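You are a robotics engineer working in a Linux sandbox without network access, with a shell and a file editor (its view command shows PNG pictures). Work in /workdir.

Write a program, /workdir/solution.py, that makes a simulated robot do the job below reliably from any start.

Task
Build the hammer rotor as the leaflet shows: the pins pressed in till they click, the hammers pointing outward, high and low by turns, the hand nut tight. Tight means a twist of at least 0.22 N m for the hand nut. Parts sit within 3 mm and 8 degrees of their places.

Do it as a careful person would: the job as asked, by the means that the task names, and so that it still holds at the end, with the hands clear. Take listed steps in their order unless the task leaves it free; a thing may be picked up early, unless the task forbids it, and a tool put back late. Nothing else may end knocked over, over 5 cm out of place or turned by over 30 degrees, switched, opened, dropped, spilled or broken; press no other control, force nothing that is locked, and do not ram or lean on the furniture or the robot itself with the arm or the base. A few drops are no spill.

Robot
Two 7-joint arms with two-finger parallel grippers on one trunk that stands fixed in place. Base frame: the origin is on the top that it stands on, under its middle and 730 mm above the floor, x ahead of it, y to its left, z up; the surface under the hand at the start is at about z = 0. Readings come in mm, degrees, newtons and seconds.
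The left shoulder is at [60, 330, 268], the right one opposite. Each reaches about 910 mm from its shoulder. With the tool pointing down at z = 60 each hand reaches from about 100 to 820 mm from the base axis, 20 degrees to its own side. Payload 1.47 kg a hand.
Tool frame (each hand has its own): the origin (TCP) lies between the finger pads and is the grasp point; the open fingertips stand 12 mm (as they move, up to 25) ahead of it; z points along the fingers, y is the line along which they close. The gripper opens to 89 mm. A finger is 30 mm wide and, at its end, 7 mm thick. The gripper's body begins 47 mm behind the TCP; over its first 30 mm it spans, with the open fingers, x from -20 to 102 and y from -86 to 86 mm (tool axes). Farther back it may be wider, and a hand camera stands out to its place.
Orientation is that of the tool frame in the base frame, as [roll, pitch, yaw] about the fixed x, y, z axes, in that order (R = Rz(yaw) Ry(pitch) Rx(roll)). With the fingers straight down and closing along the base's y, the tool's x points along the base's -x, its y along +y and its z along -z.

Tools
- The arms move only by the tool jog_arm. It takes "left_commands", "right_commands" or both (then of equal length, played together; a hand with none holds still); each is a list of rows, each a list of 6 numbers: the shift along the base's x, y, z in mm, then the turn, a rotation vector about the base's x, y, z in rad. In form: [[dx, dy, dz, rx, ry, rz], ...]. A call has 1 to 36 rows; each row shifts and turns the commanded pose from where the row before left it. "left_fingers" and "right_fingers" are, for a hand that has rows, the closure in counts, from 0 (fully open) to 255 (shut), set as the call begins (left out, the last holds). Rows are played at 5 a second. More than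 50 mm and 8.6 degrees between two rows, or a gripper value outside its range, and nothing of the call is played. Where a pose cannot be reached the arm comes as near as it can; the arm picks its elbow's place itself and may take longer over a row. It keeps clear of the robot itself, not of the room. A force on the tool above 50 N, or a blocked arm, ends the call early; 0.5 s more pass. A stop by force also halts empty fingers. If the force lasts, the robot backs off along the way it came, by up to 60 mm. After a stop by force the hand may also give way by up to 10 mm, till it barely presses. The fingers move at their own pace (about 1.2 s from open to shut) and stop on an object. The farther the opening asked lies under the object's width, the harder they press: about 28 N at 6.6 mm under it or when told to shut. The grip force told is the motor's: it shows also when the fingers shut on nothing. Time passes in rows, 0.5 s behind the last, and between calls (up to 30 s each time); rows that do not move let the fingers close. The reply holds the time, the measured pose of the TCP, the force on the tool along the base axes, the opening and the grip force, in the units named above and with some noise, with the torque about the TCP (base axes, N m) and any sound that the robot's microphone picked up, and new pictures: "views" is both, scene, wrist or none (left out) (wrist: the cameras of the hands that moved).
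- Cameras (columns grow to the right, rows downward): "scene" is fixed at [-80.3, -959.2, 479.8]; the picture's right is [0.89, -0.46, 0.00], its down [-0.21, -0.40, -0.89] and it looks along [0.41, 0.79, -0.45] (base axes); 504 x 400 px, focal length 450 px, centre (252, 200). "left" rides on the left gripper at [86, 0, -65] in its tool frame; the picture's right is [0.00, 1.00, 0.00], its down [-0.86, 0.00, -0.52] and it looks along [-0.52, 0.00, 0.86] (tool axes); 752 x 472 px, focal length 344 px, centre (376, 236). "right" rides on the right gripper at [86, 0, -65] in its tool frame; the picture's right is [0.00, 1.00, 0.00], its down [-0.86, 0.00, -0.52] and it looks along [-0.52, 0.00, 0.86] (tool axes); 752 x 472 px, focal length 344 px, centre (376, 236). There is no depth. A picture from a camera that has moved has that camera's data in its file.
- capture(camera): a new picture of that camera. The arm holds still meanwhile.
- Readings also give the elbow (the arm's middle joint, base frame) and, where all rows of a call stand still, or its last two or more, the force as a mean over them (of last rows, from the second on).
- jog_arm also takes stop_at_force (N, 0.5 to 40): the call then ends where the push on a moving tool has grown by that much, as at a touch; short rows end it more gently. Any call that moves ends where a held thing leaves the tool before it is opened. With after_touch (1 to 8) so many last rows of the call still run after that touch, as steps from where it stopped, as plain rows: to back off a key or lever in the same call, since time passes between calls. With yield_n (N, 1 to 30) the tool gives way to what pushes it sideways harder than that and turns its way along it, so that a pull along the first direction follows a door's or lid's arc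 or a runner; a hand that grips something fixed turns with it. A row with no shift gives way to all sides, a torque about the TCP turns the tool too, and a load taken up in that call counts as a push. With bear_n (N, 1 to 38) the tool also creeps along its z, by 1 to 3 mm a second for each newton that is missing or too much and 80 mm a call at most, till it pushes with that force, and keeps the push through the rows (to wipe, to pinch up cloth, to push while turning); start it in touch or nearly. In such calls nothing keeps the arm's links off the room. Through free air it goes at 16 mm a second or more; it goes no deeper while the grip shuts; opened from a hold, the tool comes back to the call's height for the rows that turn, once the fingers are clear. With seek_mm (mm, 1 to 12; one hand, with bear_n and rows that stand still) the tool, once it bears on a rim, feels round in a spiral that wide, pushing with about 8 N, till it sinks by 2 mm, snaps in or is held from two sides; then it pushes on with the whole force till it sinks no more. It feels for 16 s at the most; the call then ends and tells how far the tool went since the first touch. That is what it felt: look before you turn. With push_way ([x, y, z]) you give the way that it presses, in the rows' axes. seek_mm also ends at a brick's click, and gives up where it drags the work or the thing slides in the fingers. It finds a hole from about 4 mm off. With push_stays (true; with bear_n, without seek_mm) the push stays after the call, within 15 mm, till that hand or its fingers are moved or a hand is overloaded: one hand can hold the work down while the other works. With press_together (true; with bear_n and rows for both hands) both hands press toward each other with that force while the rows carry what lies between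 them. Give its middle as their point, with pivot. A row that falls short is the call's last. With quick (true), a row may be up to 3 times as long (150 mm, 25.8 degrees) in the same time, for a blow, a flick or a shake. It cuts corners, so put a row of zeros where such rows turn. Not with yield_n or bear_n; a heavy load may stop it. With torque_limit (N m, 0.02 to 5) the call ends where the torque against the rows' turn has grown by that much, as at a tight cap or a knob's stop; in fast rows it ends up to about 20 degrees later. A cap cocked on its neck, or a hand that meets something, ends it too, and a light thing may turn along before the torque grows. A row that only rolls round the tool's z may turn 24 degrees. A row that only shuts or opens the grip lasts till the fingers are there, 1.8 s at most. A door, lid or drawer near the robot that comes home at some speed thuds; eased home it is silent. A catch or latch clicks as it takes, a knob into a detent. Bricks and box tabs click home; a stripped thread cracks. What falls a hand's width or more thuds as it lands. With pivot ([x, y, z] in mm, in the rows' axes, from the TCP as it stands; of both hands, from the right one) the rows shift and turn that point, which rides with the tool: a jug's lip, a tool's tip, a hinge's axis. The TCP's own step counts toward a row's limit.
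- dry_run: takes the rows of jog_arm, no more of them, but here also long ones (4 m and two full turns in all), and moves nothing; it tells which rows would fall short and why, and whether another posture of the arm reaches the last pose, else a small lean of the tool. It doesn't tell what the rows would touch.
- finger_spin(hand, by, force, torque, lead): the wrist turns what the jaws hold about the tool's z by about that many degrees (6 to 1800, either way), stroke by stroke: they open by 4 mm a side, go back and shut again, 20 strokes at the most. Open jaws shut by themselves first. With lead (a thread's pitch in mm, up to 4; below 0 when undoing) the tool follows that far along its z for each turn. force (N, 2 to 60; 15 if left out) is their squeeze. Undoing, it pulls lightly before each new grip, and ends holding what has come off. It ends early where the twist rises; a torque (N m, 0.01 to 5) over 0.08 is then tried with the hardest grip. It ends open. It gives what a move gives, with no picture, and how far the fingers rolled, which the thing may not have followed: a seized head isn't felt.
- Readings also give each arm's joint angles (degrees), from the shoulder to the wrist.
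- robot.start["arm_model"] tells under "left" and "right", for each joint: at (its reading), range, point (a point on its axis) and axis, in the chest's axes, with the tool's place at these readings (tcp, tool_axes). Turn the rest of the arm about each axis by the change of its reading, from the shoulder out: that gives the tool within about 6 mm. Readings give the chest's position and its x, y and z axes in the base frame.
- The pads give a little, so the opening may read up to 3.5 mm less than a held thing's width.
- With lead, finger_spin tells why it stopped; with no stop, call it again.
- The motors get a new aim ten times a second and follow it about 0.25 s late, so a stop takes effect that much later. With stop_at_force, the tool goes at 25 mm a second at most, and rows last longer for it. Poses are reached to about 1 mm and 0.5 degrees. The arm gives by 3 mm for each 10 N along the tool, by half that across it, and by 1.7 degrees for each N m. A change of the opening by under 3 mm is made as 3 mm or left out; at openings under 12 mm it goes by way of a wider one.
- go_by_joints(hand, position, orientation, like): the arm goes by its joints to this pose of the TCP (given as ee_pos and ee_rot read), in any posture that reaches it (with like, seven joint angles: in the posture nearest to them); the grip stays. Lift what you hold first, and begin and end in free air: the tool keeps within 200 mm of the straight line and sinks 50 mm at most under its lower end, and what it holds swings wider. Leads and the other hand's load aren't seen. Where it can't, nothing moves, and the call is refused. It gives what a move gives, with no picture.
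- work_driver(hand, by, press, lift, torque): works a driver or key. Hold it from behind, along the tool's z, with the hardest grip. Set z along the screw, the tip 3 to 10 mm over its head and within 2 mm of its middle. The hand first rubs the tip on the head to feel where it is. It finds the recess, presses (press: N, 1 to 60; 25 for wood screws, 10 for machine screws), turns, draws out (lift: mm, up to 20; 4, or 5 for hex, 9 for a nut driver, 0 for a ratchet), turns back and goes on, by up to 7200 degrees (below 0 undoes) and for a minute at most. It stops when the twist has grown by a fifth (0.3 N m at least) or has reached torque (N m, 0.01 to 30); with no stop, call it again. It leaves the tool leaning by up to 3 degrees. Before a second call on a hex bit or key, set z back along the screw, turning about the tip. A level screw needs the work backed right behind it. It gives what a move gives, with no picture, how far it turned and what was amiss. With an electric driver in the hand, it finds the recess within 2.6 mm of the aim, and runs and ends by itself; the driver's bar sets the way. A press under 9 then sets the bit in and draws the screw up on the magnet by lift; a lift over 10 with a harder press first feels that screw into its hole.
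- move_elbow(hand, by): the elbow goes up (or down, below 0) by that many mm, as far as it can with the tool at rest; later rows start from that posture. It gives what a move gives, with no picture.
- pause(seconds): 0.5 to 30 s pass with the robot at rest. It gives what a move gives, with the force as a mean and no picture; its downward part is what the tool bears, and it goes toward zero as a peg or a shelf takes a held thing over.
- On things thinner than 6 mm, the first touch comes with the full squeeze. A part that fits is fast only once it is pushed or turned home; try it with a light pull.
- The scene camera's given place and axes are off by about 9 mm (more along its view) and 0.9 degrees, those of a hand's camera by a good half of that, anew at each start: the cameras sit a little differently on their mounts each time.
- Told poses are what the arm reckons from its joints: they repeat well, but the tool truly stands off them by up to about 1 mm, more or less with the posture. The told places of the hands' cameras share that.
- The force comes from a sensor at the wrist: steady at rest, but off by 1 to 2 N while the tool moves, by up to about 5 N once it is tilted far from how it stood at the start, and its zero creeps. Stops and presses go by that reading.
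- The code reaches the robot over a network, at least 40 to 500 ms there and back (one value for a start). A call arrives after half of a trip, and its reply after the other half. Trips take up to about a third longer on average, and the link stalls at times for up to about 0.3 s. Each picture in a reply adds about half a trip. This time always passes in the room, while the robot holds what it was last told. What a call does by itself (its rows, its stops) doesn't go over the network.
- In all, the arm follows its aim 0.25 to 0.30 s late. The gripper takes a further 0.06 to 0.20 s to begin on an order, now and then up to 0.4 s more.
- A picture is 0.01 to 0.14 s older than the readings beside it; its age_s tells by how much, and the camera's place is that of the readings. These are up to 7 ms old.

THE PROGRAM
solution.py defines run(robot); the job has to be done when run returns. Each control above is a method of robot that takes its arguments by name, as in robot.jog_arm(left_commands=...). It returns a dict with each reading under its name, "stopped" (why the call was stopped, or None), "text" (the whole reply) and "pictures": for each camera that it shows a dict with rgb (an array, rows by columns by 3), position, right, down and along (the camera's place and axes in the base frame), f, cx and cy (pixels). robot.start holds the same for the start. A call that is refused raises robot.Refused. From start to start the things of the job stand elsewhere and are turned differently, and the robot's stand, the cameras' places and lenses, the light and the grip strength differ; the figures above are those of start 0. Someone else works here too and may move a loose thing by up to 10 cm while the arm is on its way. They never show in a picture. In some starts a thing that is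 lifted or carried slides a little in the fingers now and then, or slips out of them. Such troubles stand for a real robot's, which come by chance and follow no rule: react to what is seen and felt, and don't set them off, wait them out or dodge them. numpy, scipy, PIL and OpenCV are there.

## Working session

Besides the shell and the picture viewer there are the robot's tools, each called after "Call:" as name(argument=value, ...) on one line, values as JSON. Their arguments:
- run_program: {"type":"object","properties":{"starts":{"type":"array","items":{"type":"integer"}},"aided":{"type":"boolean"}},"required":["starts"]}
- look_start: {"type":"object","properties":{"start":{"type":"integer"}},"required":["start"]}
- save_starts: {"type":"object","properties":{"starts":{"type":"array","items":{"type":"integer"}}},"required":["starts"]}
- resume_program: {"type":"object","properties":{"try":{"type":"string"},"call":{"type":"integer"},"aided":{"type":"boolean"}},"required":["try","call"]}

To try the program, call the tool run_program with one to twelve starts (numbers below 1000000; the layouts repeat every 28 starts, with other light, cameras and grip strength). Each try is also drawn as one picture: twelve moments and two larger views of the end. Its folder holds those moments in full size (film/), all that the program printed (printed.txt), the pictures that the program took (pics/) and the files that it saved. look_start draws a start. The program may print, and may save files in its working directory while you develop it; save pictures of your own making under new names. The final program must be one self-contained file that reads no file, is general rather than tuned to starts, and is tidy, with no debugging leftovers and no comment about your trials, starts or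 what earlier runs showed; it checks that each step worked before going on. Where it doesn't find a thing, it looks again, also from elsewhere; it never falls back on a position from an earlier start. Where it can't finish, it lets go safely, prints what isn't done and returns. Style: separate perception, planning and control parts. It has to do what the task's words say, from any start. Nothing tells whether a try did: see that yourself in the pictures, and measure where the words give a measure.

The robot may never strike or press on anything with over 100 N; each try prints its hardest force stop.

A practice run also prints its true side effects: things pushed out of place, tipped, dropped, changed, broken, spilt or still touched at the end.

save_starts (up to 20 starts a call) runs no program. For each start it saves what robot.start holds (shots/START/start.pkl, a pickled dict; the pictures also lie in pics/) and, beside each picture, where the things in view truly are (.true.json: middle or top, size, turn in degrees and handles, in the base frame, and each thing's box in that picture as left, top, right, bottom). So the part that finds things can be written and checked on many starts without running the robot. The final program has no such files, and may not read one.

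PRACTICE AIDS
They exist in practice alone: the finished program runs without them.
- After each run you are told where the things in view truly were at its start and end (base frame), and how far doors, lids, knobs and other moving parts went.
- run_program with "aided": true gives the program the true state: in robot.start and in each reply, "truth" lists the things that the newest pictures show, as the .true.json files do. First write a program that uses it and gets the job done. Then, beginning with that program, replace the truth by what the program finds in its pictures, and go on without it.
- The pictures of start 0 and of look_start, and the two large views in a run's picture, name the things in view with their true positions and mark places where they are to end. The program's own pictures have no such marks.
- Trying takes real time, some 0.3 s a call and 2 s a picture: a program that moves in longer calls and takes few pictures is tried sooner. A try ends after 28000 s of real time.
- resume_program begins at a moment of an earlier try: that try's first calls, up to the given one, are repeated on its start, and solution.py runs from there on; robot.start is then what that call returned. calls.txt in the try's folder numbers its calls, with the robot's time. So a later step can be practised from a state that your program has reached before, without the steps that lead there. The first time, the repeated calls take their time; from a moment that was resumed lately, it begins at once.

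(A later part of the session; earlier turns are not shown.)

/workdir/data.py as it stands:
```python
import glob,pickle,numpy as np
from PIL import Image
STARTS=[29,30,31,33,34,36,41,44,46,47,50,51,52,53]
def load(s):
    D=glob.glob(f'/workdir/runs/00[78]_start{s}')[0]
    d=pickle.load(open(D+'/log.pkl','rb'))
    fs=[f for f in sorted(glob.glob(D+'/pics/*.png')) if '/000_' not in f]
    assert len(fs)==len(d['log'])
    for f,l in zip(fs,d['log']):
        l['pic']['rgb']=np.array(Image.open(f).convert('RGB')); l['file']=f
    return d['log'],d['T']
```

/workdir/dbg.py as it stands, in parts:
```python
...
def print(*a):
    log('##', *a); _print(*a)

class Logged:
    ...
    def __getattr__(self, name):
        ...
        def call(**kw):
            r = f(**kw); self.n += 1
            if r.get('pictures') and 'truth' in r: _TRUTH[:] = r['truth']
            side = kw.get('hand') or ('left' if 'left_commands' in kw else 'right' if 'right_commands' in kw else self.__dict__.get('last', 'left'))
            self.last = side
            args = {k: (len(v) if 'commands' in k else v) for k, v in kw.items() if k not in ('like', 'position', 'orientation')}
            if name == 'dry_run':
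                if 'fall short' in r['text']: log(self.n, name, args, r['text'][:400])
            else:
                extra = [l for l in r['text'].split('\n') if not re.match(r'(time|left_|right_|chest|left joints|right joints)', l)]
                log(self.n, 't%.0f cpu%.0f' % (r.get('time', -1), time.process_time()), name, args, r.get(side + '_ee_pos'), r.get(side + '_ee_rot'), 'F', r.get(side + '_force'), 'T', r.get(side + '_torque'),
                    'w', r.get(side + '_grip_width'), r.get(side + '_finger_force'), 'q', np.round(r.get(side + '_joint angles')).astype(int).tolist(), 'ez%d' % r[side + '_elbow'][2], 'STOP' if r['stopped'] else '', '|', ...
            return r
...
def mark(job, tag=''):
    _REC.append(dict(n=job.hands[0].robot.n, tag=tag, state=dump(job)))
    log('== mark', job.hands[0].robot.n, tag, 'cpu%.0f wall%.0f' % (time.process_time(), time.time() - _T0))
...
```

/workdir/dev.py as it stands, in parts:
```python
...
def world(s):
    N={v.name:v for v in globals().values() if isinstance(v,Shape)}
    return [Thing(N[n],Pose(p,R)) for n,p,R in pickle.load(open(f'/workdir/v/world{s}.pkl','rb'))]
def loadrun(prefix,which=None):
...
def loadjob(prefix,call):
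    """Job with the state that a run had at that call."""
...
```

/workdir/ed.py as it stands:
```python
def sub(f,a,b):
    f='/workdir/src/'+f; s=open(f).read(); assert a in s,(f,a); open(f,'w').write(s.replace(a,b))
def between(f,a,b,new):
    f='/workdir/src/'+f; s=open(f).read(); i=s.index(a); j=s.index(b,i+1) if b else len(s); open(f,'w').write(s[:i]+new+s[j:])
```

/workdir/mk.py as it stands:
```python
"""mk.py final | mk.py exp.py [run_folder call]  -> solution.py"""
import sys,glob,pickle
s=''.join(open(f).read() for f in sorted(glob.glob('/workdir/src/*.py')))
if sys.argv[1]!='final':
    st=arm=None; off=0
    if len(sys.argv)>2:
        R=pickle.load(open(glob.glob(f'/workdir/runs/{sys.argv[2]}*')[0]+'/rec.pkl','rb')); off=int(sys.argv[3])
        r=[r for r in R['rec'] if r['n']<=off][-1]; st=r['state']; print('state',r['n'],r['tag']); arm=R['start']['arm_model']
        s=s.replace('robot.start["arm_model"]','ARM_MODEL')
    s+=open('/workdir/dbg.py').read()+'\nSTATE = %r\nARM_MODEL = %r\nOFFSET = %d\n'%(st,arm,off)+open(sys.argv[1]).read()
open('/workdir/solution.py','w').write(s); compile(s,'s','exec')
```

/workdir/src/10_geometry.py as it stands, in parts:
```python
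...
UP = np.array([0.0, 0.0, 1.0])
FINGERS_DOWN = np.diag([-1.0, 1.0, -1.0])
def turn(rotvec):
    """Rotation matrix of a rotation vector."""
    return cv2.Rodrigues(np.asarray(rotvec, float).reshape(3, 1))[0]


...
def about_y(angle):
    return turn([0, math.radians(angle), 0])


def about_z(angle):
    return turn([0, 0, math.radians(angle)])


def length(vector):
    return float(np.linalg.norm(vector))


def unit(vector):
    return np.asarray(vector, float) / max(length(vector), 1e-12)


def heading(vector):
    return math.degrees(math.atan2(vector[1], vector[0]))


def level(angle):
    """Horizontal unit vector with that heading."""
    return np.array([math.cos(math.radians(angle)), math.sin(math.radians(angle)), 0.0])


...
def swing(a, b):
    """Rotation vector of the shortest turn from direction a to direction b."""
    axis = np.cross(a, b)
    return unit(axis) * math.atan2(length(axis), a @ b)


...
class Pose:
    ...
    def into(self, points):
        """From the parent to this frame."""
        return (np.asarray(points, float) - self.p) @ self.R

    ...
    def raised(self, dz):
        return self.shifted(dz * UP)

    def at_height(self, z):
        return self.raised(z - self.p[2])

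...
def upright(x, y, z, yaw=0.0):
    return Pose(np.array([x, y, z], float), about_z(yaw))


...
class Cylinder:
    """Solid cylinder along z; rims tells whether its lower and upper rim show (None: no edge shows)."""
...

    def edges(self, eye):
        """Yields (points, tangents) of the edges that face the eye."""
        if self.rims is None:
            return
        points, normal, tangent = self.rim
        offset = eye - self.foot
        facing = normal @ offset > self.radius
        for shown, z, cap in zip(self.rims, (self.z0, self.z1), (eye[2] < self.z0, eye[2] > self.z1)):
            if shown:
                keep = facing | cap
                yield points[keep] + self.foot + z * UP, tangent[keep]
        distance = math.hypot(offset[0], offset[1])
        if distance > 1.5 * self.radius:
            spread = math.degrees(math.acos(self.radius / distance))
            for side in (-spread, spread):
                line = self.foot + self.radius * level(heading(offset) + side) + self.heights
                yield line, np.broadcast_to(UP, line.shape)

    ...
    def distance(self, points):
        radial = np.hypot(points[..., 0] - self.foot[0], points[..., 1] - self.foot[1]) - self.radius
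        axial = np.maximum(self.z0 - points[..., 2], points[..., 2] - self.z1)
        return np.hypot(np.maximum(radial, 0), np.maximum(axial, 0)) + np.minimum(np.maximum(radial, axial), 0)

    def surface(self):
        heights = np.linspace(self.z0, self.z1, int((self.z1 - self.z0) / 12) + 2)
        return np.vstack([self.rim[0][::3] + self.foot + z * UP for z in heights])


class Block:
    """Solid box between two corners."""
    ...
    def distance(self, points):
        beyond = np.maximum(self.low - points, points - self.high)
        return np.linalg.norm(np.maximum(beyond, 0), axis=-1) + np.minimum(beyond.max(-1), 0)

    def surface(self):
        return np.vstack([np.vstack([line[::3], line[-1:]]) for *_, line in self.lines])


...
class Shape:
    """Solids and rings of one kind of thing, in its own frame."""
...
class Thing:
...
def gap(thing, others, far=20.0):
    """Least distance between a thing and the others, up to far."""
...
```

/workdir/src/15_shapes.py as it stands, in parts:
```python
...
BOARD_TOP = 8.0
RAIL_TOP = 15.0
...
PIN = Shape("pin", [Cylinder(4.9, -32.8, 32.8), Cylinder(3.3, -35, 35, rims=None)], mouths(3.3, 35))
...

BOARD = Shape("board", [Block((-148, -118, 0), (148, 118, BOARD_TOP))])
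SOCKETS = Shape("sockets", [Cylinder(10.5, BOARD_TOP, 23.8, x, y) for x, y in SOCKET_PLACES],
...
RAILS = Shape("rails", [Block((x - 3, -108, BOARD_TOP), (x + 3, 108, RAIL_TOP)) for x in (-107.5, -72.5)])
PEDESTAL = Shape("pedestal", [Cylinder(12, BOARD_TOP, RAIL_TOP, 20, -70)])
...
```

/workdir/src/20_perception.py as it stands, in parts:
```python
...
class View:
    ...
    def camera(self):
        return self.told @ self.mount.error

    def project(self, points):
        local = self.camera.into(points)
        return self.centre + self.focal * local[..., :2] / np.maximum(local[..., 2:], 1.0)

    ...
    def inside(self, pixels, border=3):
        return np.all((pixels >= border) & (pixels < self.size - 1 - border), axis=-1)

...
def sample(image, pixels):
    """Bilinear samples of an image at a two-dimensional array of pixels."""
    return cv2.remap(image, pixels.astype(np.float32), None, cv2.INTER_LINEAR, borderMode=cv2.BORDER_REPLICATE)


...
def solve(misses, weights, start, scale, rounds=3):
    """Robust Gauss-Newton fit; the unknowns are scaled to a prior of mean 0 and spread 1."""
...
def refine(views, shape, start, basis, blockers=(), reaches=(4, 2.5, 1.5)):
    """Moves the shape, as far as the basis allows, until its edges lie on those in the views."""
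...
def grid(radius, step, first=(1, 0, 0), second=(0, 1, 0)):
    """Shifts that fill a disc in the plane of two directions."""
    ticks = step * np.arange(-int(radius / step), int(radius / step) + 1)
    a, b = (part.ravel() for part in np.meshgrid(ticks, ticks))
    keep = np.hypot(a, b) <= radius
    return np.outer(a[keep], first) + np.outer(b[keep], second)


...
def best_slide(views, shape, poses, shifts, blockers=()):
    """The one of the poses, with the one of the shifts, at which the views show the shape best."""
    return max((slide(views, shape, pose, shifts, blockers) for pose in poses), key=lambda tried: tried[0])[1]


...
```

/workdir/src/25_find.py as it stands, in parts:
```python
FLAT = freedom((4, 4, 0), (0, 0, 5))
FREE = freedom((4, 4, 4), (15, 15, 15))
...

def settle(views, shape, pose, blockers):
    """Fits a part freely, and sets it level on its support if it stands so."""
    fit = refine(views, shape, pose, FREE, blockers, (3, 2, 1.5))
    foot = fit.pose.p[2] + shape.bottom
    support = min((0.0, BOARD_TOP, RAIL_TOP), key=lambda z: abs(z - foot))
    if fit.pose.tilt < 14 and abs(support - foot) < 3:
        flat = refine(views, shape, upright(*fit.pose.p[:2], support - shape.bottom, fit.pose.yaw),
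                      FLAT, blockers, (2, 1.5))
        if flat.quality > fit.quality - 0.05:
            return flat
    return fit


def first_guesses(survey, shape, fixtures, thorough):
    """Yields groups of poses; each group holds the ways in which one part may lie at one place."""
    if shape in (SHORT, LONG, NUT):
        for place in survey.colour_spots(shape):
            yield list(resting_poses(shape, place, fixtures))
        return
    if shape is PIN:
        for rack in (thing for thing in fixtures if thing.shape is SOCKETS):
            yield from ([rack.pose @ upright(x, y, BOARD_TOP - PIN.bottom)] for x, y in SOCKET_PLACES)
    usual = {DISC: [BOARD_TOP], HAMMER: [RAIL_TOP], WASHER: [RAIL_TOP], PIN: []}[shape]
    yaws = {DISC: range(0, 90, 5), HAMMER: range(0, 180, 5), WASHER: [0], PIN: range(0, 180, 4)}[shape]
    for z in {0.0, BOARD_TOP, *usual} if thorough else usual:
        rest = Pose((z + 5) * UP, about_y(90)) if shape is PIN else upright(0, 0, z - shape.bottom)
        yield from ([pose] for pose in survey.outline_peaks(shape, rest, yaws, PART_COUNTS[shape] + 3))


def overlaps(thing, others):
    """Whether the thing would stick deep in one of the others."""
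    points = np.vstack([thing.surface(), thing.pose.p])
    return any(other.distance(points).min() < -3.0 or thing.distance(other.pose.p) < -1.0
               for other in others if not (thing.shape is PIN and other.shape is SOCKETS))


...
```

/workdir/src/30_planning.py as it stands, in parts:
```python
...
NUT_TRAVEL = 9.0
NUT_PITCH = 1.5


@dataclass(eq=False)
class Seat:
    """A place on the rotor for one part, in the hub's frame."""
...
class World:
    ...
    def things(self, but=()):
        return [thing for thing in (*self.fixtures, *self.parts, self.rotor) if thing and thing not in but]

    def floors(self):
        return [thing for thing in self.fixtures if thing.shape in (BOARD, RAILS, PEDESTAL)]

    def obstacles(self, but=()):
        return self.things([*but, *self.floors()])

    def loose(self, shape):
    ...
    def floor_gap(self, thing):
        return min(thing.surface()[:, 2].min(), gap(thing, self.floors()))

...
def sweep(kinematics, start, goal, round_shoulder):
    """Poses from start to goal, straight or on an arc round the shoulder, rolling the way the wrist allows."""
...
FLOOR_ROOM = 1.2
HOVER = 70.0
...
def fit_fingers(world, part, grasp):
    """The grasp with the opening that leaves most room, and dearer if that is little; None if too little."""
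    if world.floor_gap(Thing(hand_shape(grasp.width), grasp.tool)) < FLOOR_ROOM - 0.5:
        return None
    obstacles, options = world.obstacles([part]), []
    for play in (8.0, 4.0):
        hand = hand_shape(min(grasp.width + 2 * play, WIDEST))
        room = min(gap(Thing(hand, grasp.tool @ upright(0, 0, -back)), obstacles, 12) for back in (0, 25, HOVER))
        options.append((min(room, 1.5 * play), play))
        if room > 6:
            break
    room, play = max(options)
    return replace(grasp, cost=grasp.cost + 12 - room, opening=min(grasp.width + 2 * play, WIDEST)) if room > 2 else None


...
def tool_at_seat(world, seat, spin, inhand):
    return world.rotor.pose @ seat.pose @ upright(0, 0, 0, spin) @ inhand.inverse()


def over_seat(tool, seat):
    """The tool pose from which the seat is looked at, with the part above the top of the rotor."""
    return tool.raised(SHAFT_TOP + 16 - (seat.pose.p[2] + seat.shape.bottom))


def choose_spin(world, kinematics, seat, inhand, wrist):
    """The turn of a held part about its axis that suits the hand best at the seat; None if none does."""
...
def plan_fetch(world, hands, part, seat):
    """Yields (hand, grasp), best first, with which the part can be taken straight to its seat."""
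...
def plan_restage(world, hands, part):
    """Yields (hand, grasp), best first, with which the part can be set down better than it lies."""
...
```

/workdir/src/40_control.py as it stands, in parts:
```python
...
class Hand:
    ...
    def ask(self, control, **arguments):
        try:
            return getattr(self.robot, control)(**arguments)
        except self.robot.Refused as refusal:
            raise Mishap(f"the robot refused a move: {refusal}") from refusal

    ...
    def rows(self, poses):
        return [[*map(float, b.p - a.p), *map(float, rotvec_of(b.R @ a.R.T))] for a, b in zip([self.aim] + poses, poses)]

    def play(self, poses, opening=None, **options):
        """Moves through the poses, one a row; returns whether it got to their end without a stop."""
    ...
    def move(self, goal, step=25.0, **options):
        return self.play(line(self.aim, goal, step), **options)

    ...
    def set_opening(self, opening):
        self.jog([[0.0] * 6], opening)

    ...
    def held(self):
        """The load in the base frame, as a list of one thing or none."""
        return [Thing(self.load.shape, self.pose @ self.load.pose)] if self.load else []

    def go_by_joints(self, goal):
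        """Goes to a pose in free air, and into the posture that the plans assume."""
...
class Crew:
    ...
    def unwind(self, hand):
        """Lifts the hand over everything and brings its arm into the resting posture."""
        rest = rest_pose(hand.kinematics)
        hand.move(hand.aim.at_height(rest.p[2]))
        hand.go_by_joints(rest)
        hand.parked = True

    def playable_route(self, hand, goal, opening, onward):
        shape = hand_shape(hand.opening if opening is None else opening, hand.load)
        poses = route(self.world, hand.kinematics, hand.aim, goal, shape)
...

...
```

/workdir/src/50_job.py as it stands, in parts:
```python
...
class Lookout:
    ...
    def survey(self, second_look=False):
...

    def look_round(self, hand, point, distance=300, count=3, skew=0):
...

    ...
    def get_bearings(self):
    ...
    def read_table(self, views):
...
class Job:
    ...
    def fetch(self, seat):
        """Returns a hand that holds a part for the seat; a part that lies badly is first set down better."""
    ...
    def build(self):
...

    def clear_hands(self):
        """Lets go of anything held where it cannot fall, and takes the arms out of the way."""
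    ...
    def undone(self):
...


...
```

```bash
cd /workdir && cat > t13.py <<'E'
from dev import *
for run in ('019_start1','019_start2','019_start5'):
    V=loadrun(run,list(range(0,95))); L=list(V.values()); fx=L[-1].fixtures
    for b in [t for t in fx if t.shape is BOARD]:
        out=[]
        vs=sorted(L[:16],key=lambda v:length(v.camera.p-b.pose.p))[:8]
        for ax,sg in ((0,1),(0,-1),(1,1),(1,-1)):
            res=[]
            for v in vs:
                eye=b.pose.into(v.camera.p)
                half=(148,118)
                if eye[ax]*sg>half[ax]-20: continue
                d=np.arange(-6,8,.25); s=np.linspace(-100,100,41)
                P=np.zeros((41,len(d),3)); P[...,2]=8; P[...,ax]=sg*(half[ax]+d); P[...,1-ax]=s[:,None]
                px=v.project(b.pose.out(P)); ok=v.inside(px).all(1)
                if ok.sum()<15: continue
                pr=sample(v.tones,px)[ok]; g=np.linalg.norm(np.gradient(pr,axis=1),axis=2)
                res.append(half[ax]+np.median(d[cv2.blur(g,(7,1)).argmax(1)]))
            out.append(np.median(res) if res else np.nan)
        print(run,np.round(out,1),(out[0]+out[1])/2,(out[2]+out[3])/2)
E
python3 t13.py
cat > t11.py <<'E'
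from dev import *
V=loadrun('019_start5',list(range(125,190)))
P=np.array([480,65,13.])
vs=sorted([v for v in V.values() if v.inside(v.project(P),30)],key=lambda v:length(v.camera.p-P))[:7]
pose=best_slide(vs,PIN,[Pose(P,about_z(y)@about_y(90)) for y in range(0,180,3)],grid(12,1))
f=refine(vs,PIN,pose,FREE); print(f.pose.p,f.pose.R[:,2],f.quality)
z=np.arange(-35,35.1,1.0)
for v in vs:
    pts=f.pose.out(z[:,None]*UP); e=v.camera.p-pts; a=f.pose.R[:,2]; e-=np.outer(e@a,a); e/=np.linalg.norm(e,axis=1,keepdims=True)
    side=np.cross(a,e)
    Q=pts[:,None]+np.stack([4.9*(np.cos(t)*e+np.sin(t)*side) for t in (-.7,-.35,0,.35,.7)],1)
    l=sample(v.tones,v.project(Q))[...,0].mean(1); l=((l-np.median(l))*100).round().astype(int)
    print(l[:14],l[-14:])
E
python3 t11.py
```

```text
019_start1 [150.  149.6 120.6 118.4] 149.8125 119.5
019_start1 [147.5 151.6 120.5 118. ] 149.5625 119.25
019_start2 [148.8 151.4 118.2 121.2] 150.0625 119.75
019_start2 [149.8 149.6 119.  118.8] 149.6875 118.875
019_start5 [148.5 149.6 120.  118.8] 149.0625 119.375
019_start5 [147.8 151.2 119.5 118.1] 149.5 118.8125
[481.51  68.07  12.02] [ 0.72  0.69 -0.05] 0.3709095798456683
[  0   3  11  15  11 -11 -31 -12  11  17  18  18  18  16] [ 1  0 -1 -2 -2 -2 -1 -1 -1 -1  1  5  9 14]
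[ -4   2  14  20  15  -2 -20 -10  12  19  19  19  18  18] [ 0 -1 -1 -1 -2 -2 -1  0  1  2  4  7 11 15]
[-22   9  23  20  -5 -20   0  22  25  25  24  23  23  22] [ -6  -9 -13 -20 -25 -27 -29 -29 -28 -27 -25 -23 -21 -19]
[-13  12  30  32  14 -11  -4  20  28  27  26  26  24  22] [-15 -14 -14 -13 -11  -9  -6  -1   4   8  13  18  23  28]
[-12  -5   6  16  19  10  -1   1  11  19  20  20  18  16] [-10 -10 -10  -9  -7  -6  -4  -2   0   2   4   6   9  12]
[ 0  5 12 18 16  7  0  1 11 19 21 21 20 19] [-3 -3 -3 -3 -3 -4 -3 -2 -1  0  2  4  6  8]
[-23 -10   5  13   5  -9 -13   0  13  16  18  19  20  19] [-5 -6 -6 -6 -6 -6 -6 -5 -3 -1  0  2  5  7]
```

```bash
cd /workdir && cat ed.py && cp -r src src_bak2
cat > p1.py <<'E'
from ed import *
sub('15_shapes','Block((-148, -118, 0), (148, 118, BOARD_TOP))','Block((-149.6, -119.5, 0), (149.6, 119.5, BOARD_TOP))')
between('25_find','def settle(','def first_guesses(','''def lowest(shape, pose):
    return pose.out(shape.surface)[:, 2].min()


def settle(views, shape, pose, blockers):
    """Fits a part freely, then sets it on the level that bears it, and squarely if it rests so."""
    pose = refine(views, shape, pose, FREE, blockers, (3, 2, 1.5)).pose
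    axis = pose.R[:, 2]
    square = np.sign(axis[2]) * UP if pose.tilt < 45 else unit(axis * [1, 1, 0])
    fits = []
    for R, bonus in [(pose.R, 0.0)] + [(turn(swing(axis, square)) @ pose.R, 0.05)] * bool(axis @ square > 0.97):
        foot = lowest(shape, Pose(pose.p, R))
        rise = min((z - foot for z in (0.0, BOARD_TOP, RAIL_TOP)), key=abs)
        fit = refine(views, shape, Pose(pose.p + rise * (abs(rise) < 4) * UP, R), FLAT, blockers, (2, 1.5))
        fits.append((fit.quality + bonus, fit))
    return max(fits, key=lambda rated: rated[0])[1]


''')
sub('25_find','thing.distance(other.pose.p) < -1.0','thing.distance(other.pose.p) < 1.0')
sub('30_planning','''        return [thing for thing in self.fixtures if thing.shape in (BOARD, RAILS, PEDESTAL)]

    def obstacles(self, but=()):
        return self.things([*but, *self.floors()])
''','''        return [Thing(FLOORS[thing.shape], thing.pose) for thing in self.fixtures if thing.shape in FLOORS]

    def obstacles(self, but=()):
        return [thing for thing in self.things(but) if thing.shape not in FLOORS]
''')
sub('30_planning','''NUT_PITCH = 1.5
''','''NUT_PITCH = 1.5

# What parts lie on, and the fingertips may come close to; widened, since heights are known better than places.
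FLOORS = {shape: Shape("floor", [solid.widened(2) for solid in shape.solids]) for shape in (BOARD, RAILS, PEDESTAL)}
''')
sub('10_geometry','''    def edges(self, eye):
        """Yields (points, tangents)''','''    def widened(self, margin):
        return Cylinder(self.radius + margin, self.z0, self.z1, *self.foot[:2])

    def edges(self, eye):
        """Yields (points, tangents)''')
sub('10_geometry','''    def edges(self, eye):
        """Yields the level edges''','''    def widened(self, margin):
        return Block(self.low - [margin, margin, 0], self.high + [margin, margin, 0])

    def edges(self, eye):
        """Yields the level edges''')
sub('30_planning','''        room = min(gap(Thing(hand, grasp.tool @ upright(0, 0, -back)), obstacles, 12) for back in (0, 25, HOVER))
        options.append((min(room, 1.5 * play), play))
''','''        room = min(gap(Thing(hand, grasp.tool @ upright(0, 0, -back)), obstacles, 12) for back in (0, 25, HOVER))
        room *= world.floor_gap(Thing(hand, grasp.tool)) > FLOOR_ROOM - 0.5
        options.append((min(room, 1.5 * play), play))
''')
E
python3 p1.py
cat > e20.py <<'E'
import random
_L = {2:(415,204),3:(411,213),4:(427,180),0:(382,86),1:(421,193),6:(391,507),25:(418,199),10:(525,99),11:(371,124),15:(375,113),24:(360,154),26:(362,151)}
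def probe(job, hand, centre, bearings, leans, park=None):
    other = [h for h in job.hands if h is not hand][0]
    if park is not None:
        b = park*np.sign(other.kinematics.shoulder[1])
        other.go_by_joints(Pose(other.kinematics.shoulder + 330*level(b), about_z(b+180)@FINGERS_DOWN).at_height(370))
    for b in bearings:
        for lean in leans:
            for roll in (0,180,90) if lean==0 else (0,180):
                R = about_z(b)@about_y(lean)@FINGERS_DOWN@about_z(roll)
                P = [Pose(np.array([*centre,28.])+r*level(b),R) for r in (230,200,170,140,110,80,60)]
                q,ok = hand.kinematics.solve(P[3])
                way = sweep(hand.kinematics, hand.aim, P[0].at_height(200), True)[::-3][::-1]
                t = hand.ask('dry_run', **{hand.side+'_commands': hand.rows(way+P)})['text']
                m = re.search(r'\(row (\d+): (.*?); short by ([\d.]+) mm and ([\d.]+)', t)
                k = int(m[1])-1-len(way) if m else None
                print('PROBE',hand.side,centre,park,b,lean,roll,'ok' if not m else ('way' if k<0 else round(length(P[k].p[:2]-centre)+float(m[3])),m[4],m[2]), q.round().astype(int).tolist(), ok)
def drops(job):
    job.lookout.get_bearings(); w = job.world; mark(job,'drops')
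    for seat in sorted(job.seats,key=lambda s: random.random()):
        try:
            hand = job.fetch(seat)
            spin = choose_spin(w, hand.kinematics, seat, hand.load.pose, hand.angles[6])
            goal = over_seat(tool_at_seat(w, seat, spin, hand.load.pose), seat)
            poses = job.crew.playable_route(hand, goal, None, ())
            k = random.randrange(1,len(poses))
            hand.play(poses[:k]); print('DROP', seat.shape.name, hand.held()[0].pose.p.round(), k, len(poses))
            hand.load = None
            hand.play(poses[k:], hand.opening+8)
            hand.move(hand.aim.raised(30))
        except Exception as e:
            print(seat.label, repr(e))
            for h in job.hands:
                if not h.parked: h.load=None; h.set_opening(50); h.move(h.aim.at_height(200))
    mark(job,'dropped')
    lo = job.lookout
    views = lo.look_round(job.hands[0], w.rotor.pose.p+20*UP) + lo.survey() + lo.survey(True)
    lo.read_table(views)
    mark(job,'read')
def main(job):
    p = job.hands[1].pose.p
    k = min(_L, key=lambda k: length(p[:2]-_L[k])); print('layout',k)
    R, L = job.hands
    if k in (2,3,4):
        for h in job.hands: job.crew.unwind(h); h.set_opening(36)
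        if k==2:
            probe(job,R,(60,330),(-90,-60,-30,0),(0,15,30,45))
            probe(job,R,(60,330),(-90,-30),(0,15,30),100); probe(job,R,(60,330),(-90,-30),(0,15,30),140)
        if k==3: probe(job,L,(60,330),(-90,-60,-30,0,40),(20,30,40,50))
        if k==4: probe(job,R,(0,0),(-30,0,30,60),(0,15,30)); probe(job,L,(0,0),(0,30,60),(0,15,30))
    elif k in (0,1,6,25):
        try:
            job.build(); print('built')
        except Mishap as m:
            print(m, job.undone())
        job.clear_hands()
    else: drops(job)
ATTEMPTS = 3
E
python3 mk.py e20.py
```

```text
def sub(f,a,b):
    f='/workdir/src/'+f; s=open(f).read(); assert a in s,(f,a); open(f,'w').write(s.replace(a,b))
def between(f,a,b,new):
    f='/workdir/src/'+f; s=open(f).read(); i=s.index(a); j=s.index(b,i+1) if b else len(s); open(f,'w').write(s[:i]+new+s[j:])
Traceback (most recent call last):
  File "/workdir/p1.py", line 2, in <module>
    sub('15_shapes','Block((-148, -118, 0), (148, 118, BOARD_TOP))','Block((-149.6, -119.5, 0), (149.6, 119.5, BOARD_TOP))')
    ~~~^^^^^^^^^^^^^^^^^^^^^^^^^^^^^^^^^^^^^^^^^^^^^^^^^^^^^^^^^^^^^^^^^^^^^^^^^^^^^^^^^^^^^^^^^^^^^^^^^^^^^^^^^^^^^^^^^^^^^
  File "/workdir/ed.py", line 2, in sub
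    f='/workdir/src/'+f; s=open(f).read(); assert a in s,(f,a); open(f,'w').write(s.replace(a,b))
                           ~~~~^^^
FileNotFoundError: [Errno 2] No such file or directory: '/workdir/src/15_shapes'
```

```bash
cd /workdir && sed -i "s#f='/workdir/src/'+f;#f='/workdir/src/'+f.removesuffix('.py')+'.py';#" ed.py && python3 p1.py && cat > t14.py <<'E'
from dev import *
for run,call in (('019_start1',86),('019_start2',86)):
    job=loadjob(run,call); V=list(loadrun(run,list(range(0,call))).values())[:16]
    t=time.time(); job.lookout.read_table(V); print(time.time()-t)
    for p in job.world.parts: print(p.shape.name,p.pose.p.round(1),round(p.pose.tilt),end='; ')
    for p in job.world.parts:
        seat=[s for s in job.seats if s.shape is p.shape][0]
        if next(plan_fetch(job.world,job.hands,p,seat),None) is None:
            r=next(plan_restage(job.world,job.hands,p),None); print('\n',p.shape.name,p.pose.p,r and (r[0].side,r[1].tool.p,r[1].tool.tilt,heading(-r[1].tool.R[:,2])))
E
python3 t14.py && python3 mk.py e20.py
```

```text
31.899442672729492
rotor disc [ 365.3 -270.1   20. ] 0; hammer [ 238.6 -272.9   19. ] 0; hammer [ 241.1 -328.7   19. ] 0; hammer [ 243.5 -384.7   19. ] 0; hammer [ 245.8 -440.8   19. ] 0; washer [ 355.  -421.7   17. ] 0; hand nut [ 479.5 -434.5   16. ] 0; pin [449.2 333.5  43. ] 0; pin [449.8 277.7  43. ] 0; pin [449.5 221.7  43. ] 0; pin [449.7 165.7  43. ] 0; short spacer [287.6 175.7  13. ] 0; short spacer [183.7 150.9   5. ] 0; short spacer [291.8 376.    9.4] 36; short spacer [202.7 338.    9.7] 90; long spacer [393.6 296.7  23. ] 0; long spacer [487.4 189.7  23. ] 0; long spacer [415.3 140.8  23. ] 0; long spacer [507.6 244.6  23. ] 0; 
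 short spacer [202.66 338.04   9.73] ('right', array([192.91, 336.98,  27.82]), 4.9999999999998455, 6.1999698356826825)
29.624993324279785
rotor disc [ 395.6 -292.4   20. ] 0; hammer [ 276. -332.   19.] 0; hammer [ 279.7 -388.2   19. ] 0; hammer [ 283.5 -443.6   19. ] 0; hammer [ 287.3 -499.4   19. ] 0; washer [ 396.  -478.4   17. ] 0; hand nut [ 519.  -475.1   16. ] 0; pin [449.1 284.4  43. ] 0; pin [450.4 117.1  43. ] 0; pin [449.3 228.2  43. ] 0; pin [449.3 172.4  43. ] 0; short spacer [295.7 301.   14.5] 10; short spacer [236.7 280.4  13. ] 0; short spacer [217.4 153.9  13. ] 0; short spacer [ 81.3 233.7   5. ] 0; long spacer [488.4 218.4  23. ] 0; long spacer [387.5 284.5  23. ] 0; long spacer [542.3 289.5   9.7] 90; long spacer [365.  338.    9.7] 90; 
 short spacer [ 81.28 233.72   5.  ] ('right', array([ 79.31, 241.09,  28.8 ]), 10.000000000000012, -75.0)

 long spacer [542.27 289.45   9.73] ('left', array([556.71, 289.5 ,  30.86]), 34.99999999999998, 0.2025863741639705)

 long spacer [365.03 337.98   9.71] ('left', array([362.01, 352.1 ,  30.83]), 34.99999999999998, 102.0896640742571)
```

```bash
cd /workdir && cat > p1.py <<'E'
from ed import *
between('25_find','def settle(','def first_guesses(','''def settle(views, shape, pose, blockers):
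    """Fits a part freely, then sets it on the level that bears it; squarely, unless something props it up."""
    pose = refine(views, shape, pose, FREE, blockers, (3, 2, 1.5)).pose
    axis = pose.R[:, 2]
    square = np.sign(axis[2]) * UP if pose.tilt < 45 else unit(axis * [1, 1, 0])
    props = [thing for thing in blockers if thing.surface()[:, 2].max() > lowest(shape, pose) + 4.5]
    fits = []
    for R, bonus in [(turn(swing(axis, square)) @ pose.R, 0.05)] + [(pose.R, 0.0)] * bool(gap(Thing(shape, pose), props) < 4):
        foot = lowest(shape, Pose(pose.p, R))
        rise = min((z - foot for z in (0.0, BOARD_TOP, RAIL_TOP)), key=abs)
        fit = refine(views, shape, Pose(pose.p + rise * (abs(rise) < 4) * UP, R), FLAT, blockers, (2, 1.5))
        fits.append((fit.quality + bonus, fit))
    return max(fits, key=lambda rated: rated[0])[1]


''')
E
python3 p1.py; python3 t14.py && python3 mk.py e20.py
```

```text
29.212006330490112
rotor disc [ 365.3 -270.1   20. ] 0; hammer [ 238.6 -272.9   19. ] 0; hammer [ 241.1 -328.7   19. ] 0; hammer [ 243.5 -384.7   19. ] 0; hammer [ 245.8 -440.8   19. ] 0; washer [ 355.  -421.7   17. ] 0; hand nut [ 479.5 -434.5   16. ] 0; pin [449.2 333.5  43. ] 0; pin [449.8 277.7  43. ] 0; pin [449.5 221.7  43. ] 0; pin [449.7 165.7  43. ] 0; short spacer [287.6 175.7  13. ] 0; short spacer [183.7 150.9   5. ] 0; short spacer [291.8 376.    9.4] 36; short spacer [202.7 338.    9.7] 90; long spacer [393.6 296.7  23. ] 0; long spacer [487.4 189.7  23. ] 0; long spacer [415.3 140.8  23. ] 0; long spacer [507.6 244.6  23. ] 0; 
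 short spacer [202.66 338.04   9.73] ('right', array([192.91, 336.98,  27.82]), 4.9999999999998455, 6.1999698356826825)
27.43322467803955
rotor disc [ 395.6 -292.4   20. ] 0; hammer [ 276. -332.   19.] 0; hammer [ 279.7 -388.2   19. ] 0; hammer [ 283.5 -443.6   19. ] 0; hammer [ 287.3 -499.4   19. ] 0; washer [ 396.  -478.4   17. ] 0; hand nut [ 519.  -475.1   16. ] 0; pin [449.1 284.4  43. ] 0; pin [450.4 117.1  43. ] 0; pin [449.3 228.2  43. ] 0; pin [449.3 172.4  43. ] 0; short spacer [236.7 280.4  13. ] 0; short spacer [295.8 301.6  13. ] 0; short spacer [217.3 153.9  13. ] 0; short spacer [ 81.3 233.7   5. ] 0; long spacer [488.4 218.4  23. ] 0; long spacer [387.5 284.5  23. ] 0; long spacer [542.3 289.5   9.7] 90; long spacer [365.  338.    9.7] 90; 
 short spacer [ 81.28 233.72   5.  ] ('right', array([ 79.31, 241.09,  28.8 ]), 10.000000000000012, -75.0)

 long spacer [542.27 289.45   9.73] ('left', array([556.71, 289.5 ,  30.86]), 34.99999999999998, 0.2025863741639705)

 long spacer [365.03 337.98   9.71] ('left', array([362.01, 352.1 ,  30.83]), 34.99999999999998, 102.0896640742571)
```

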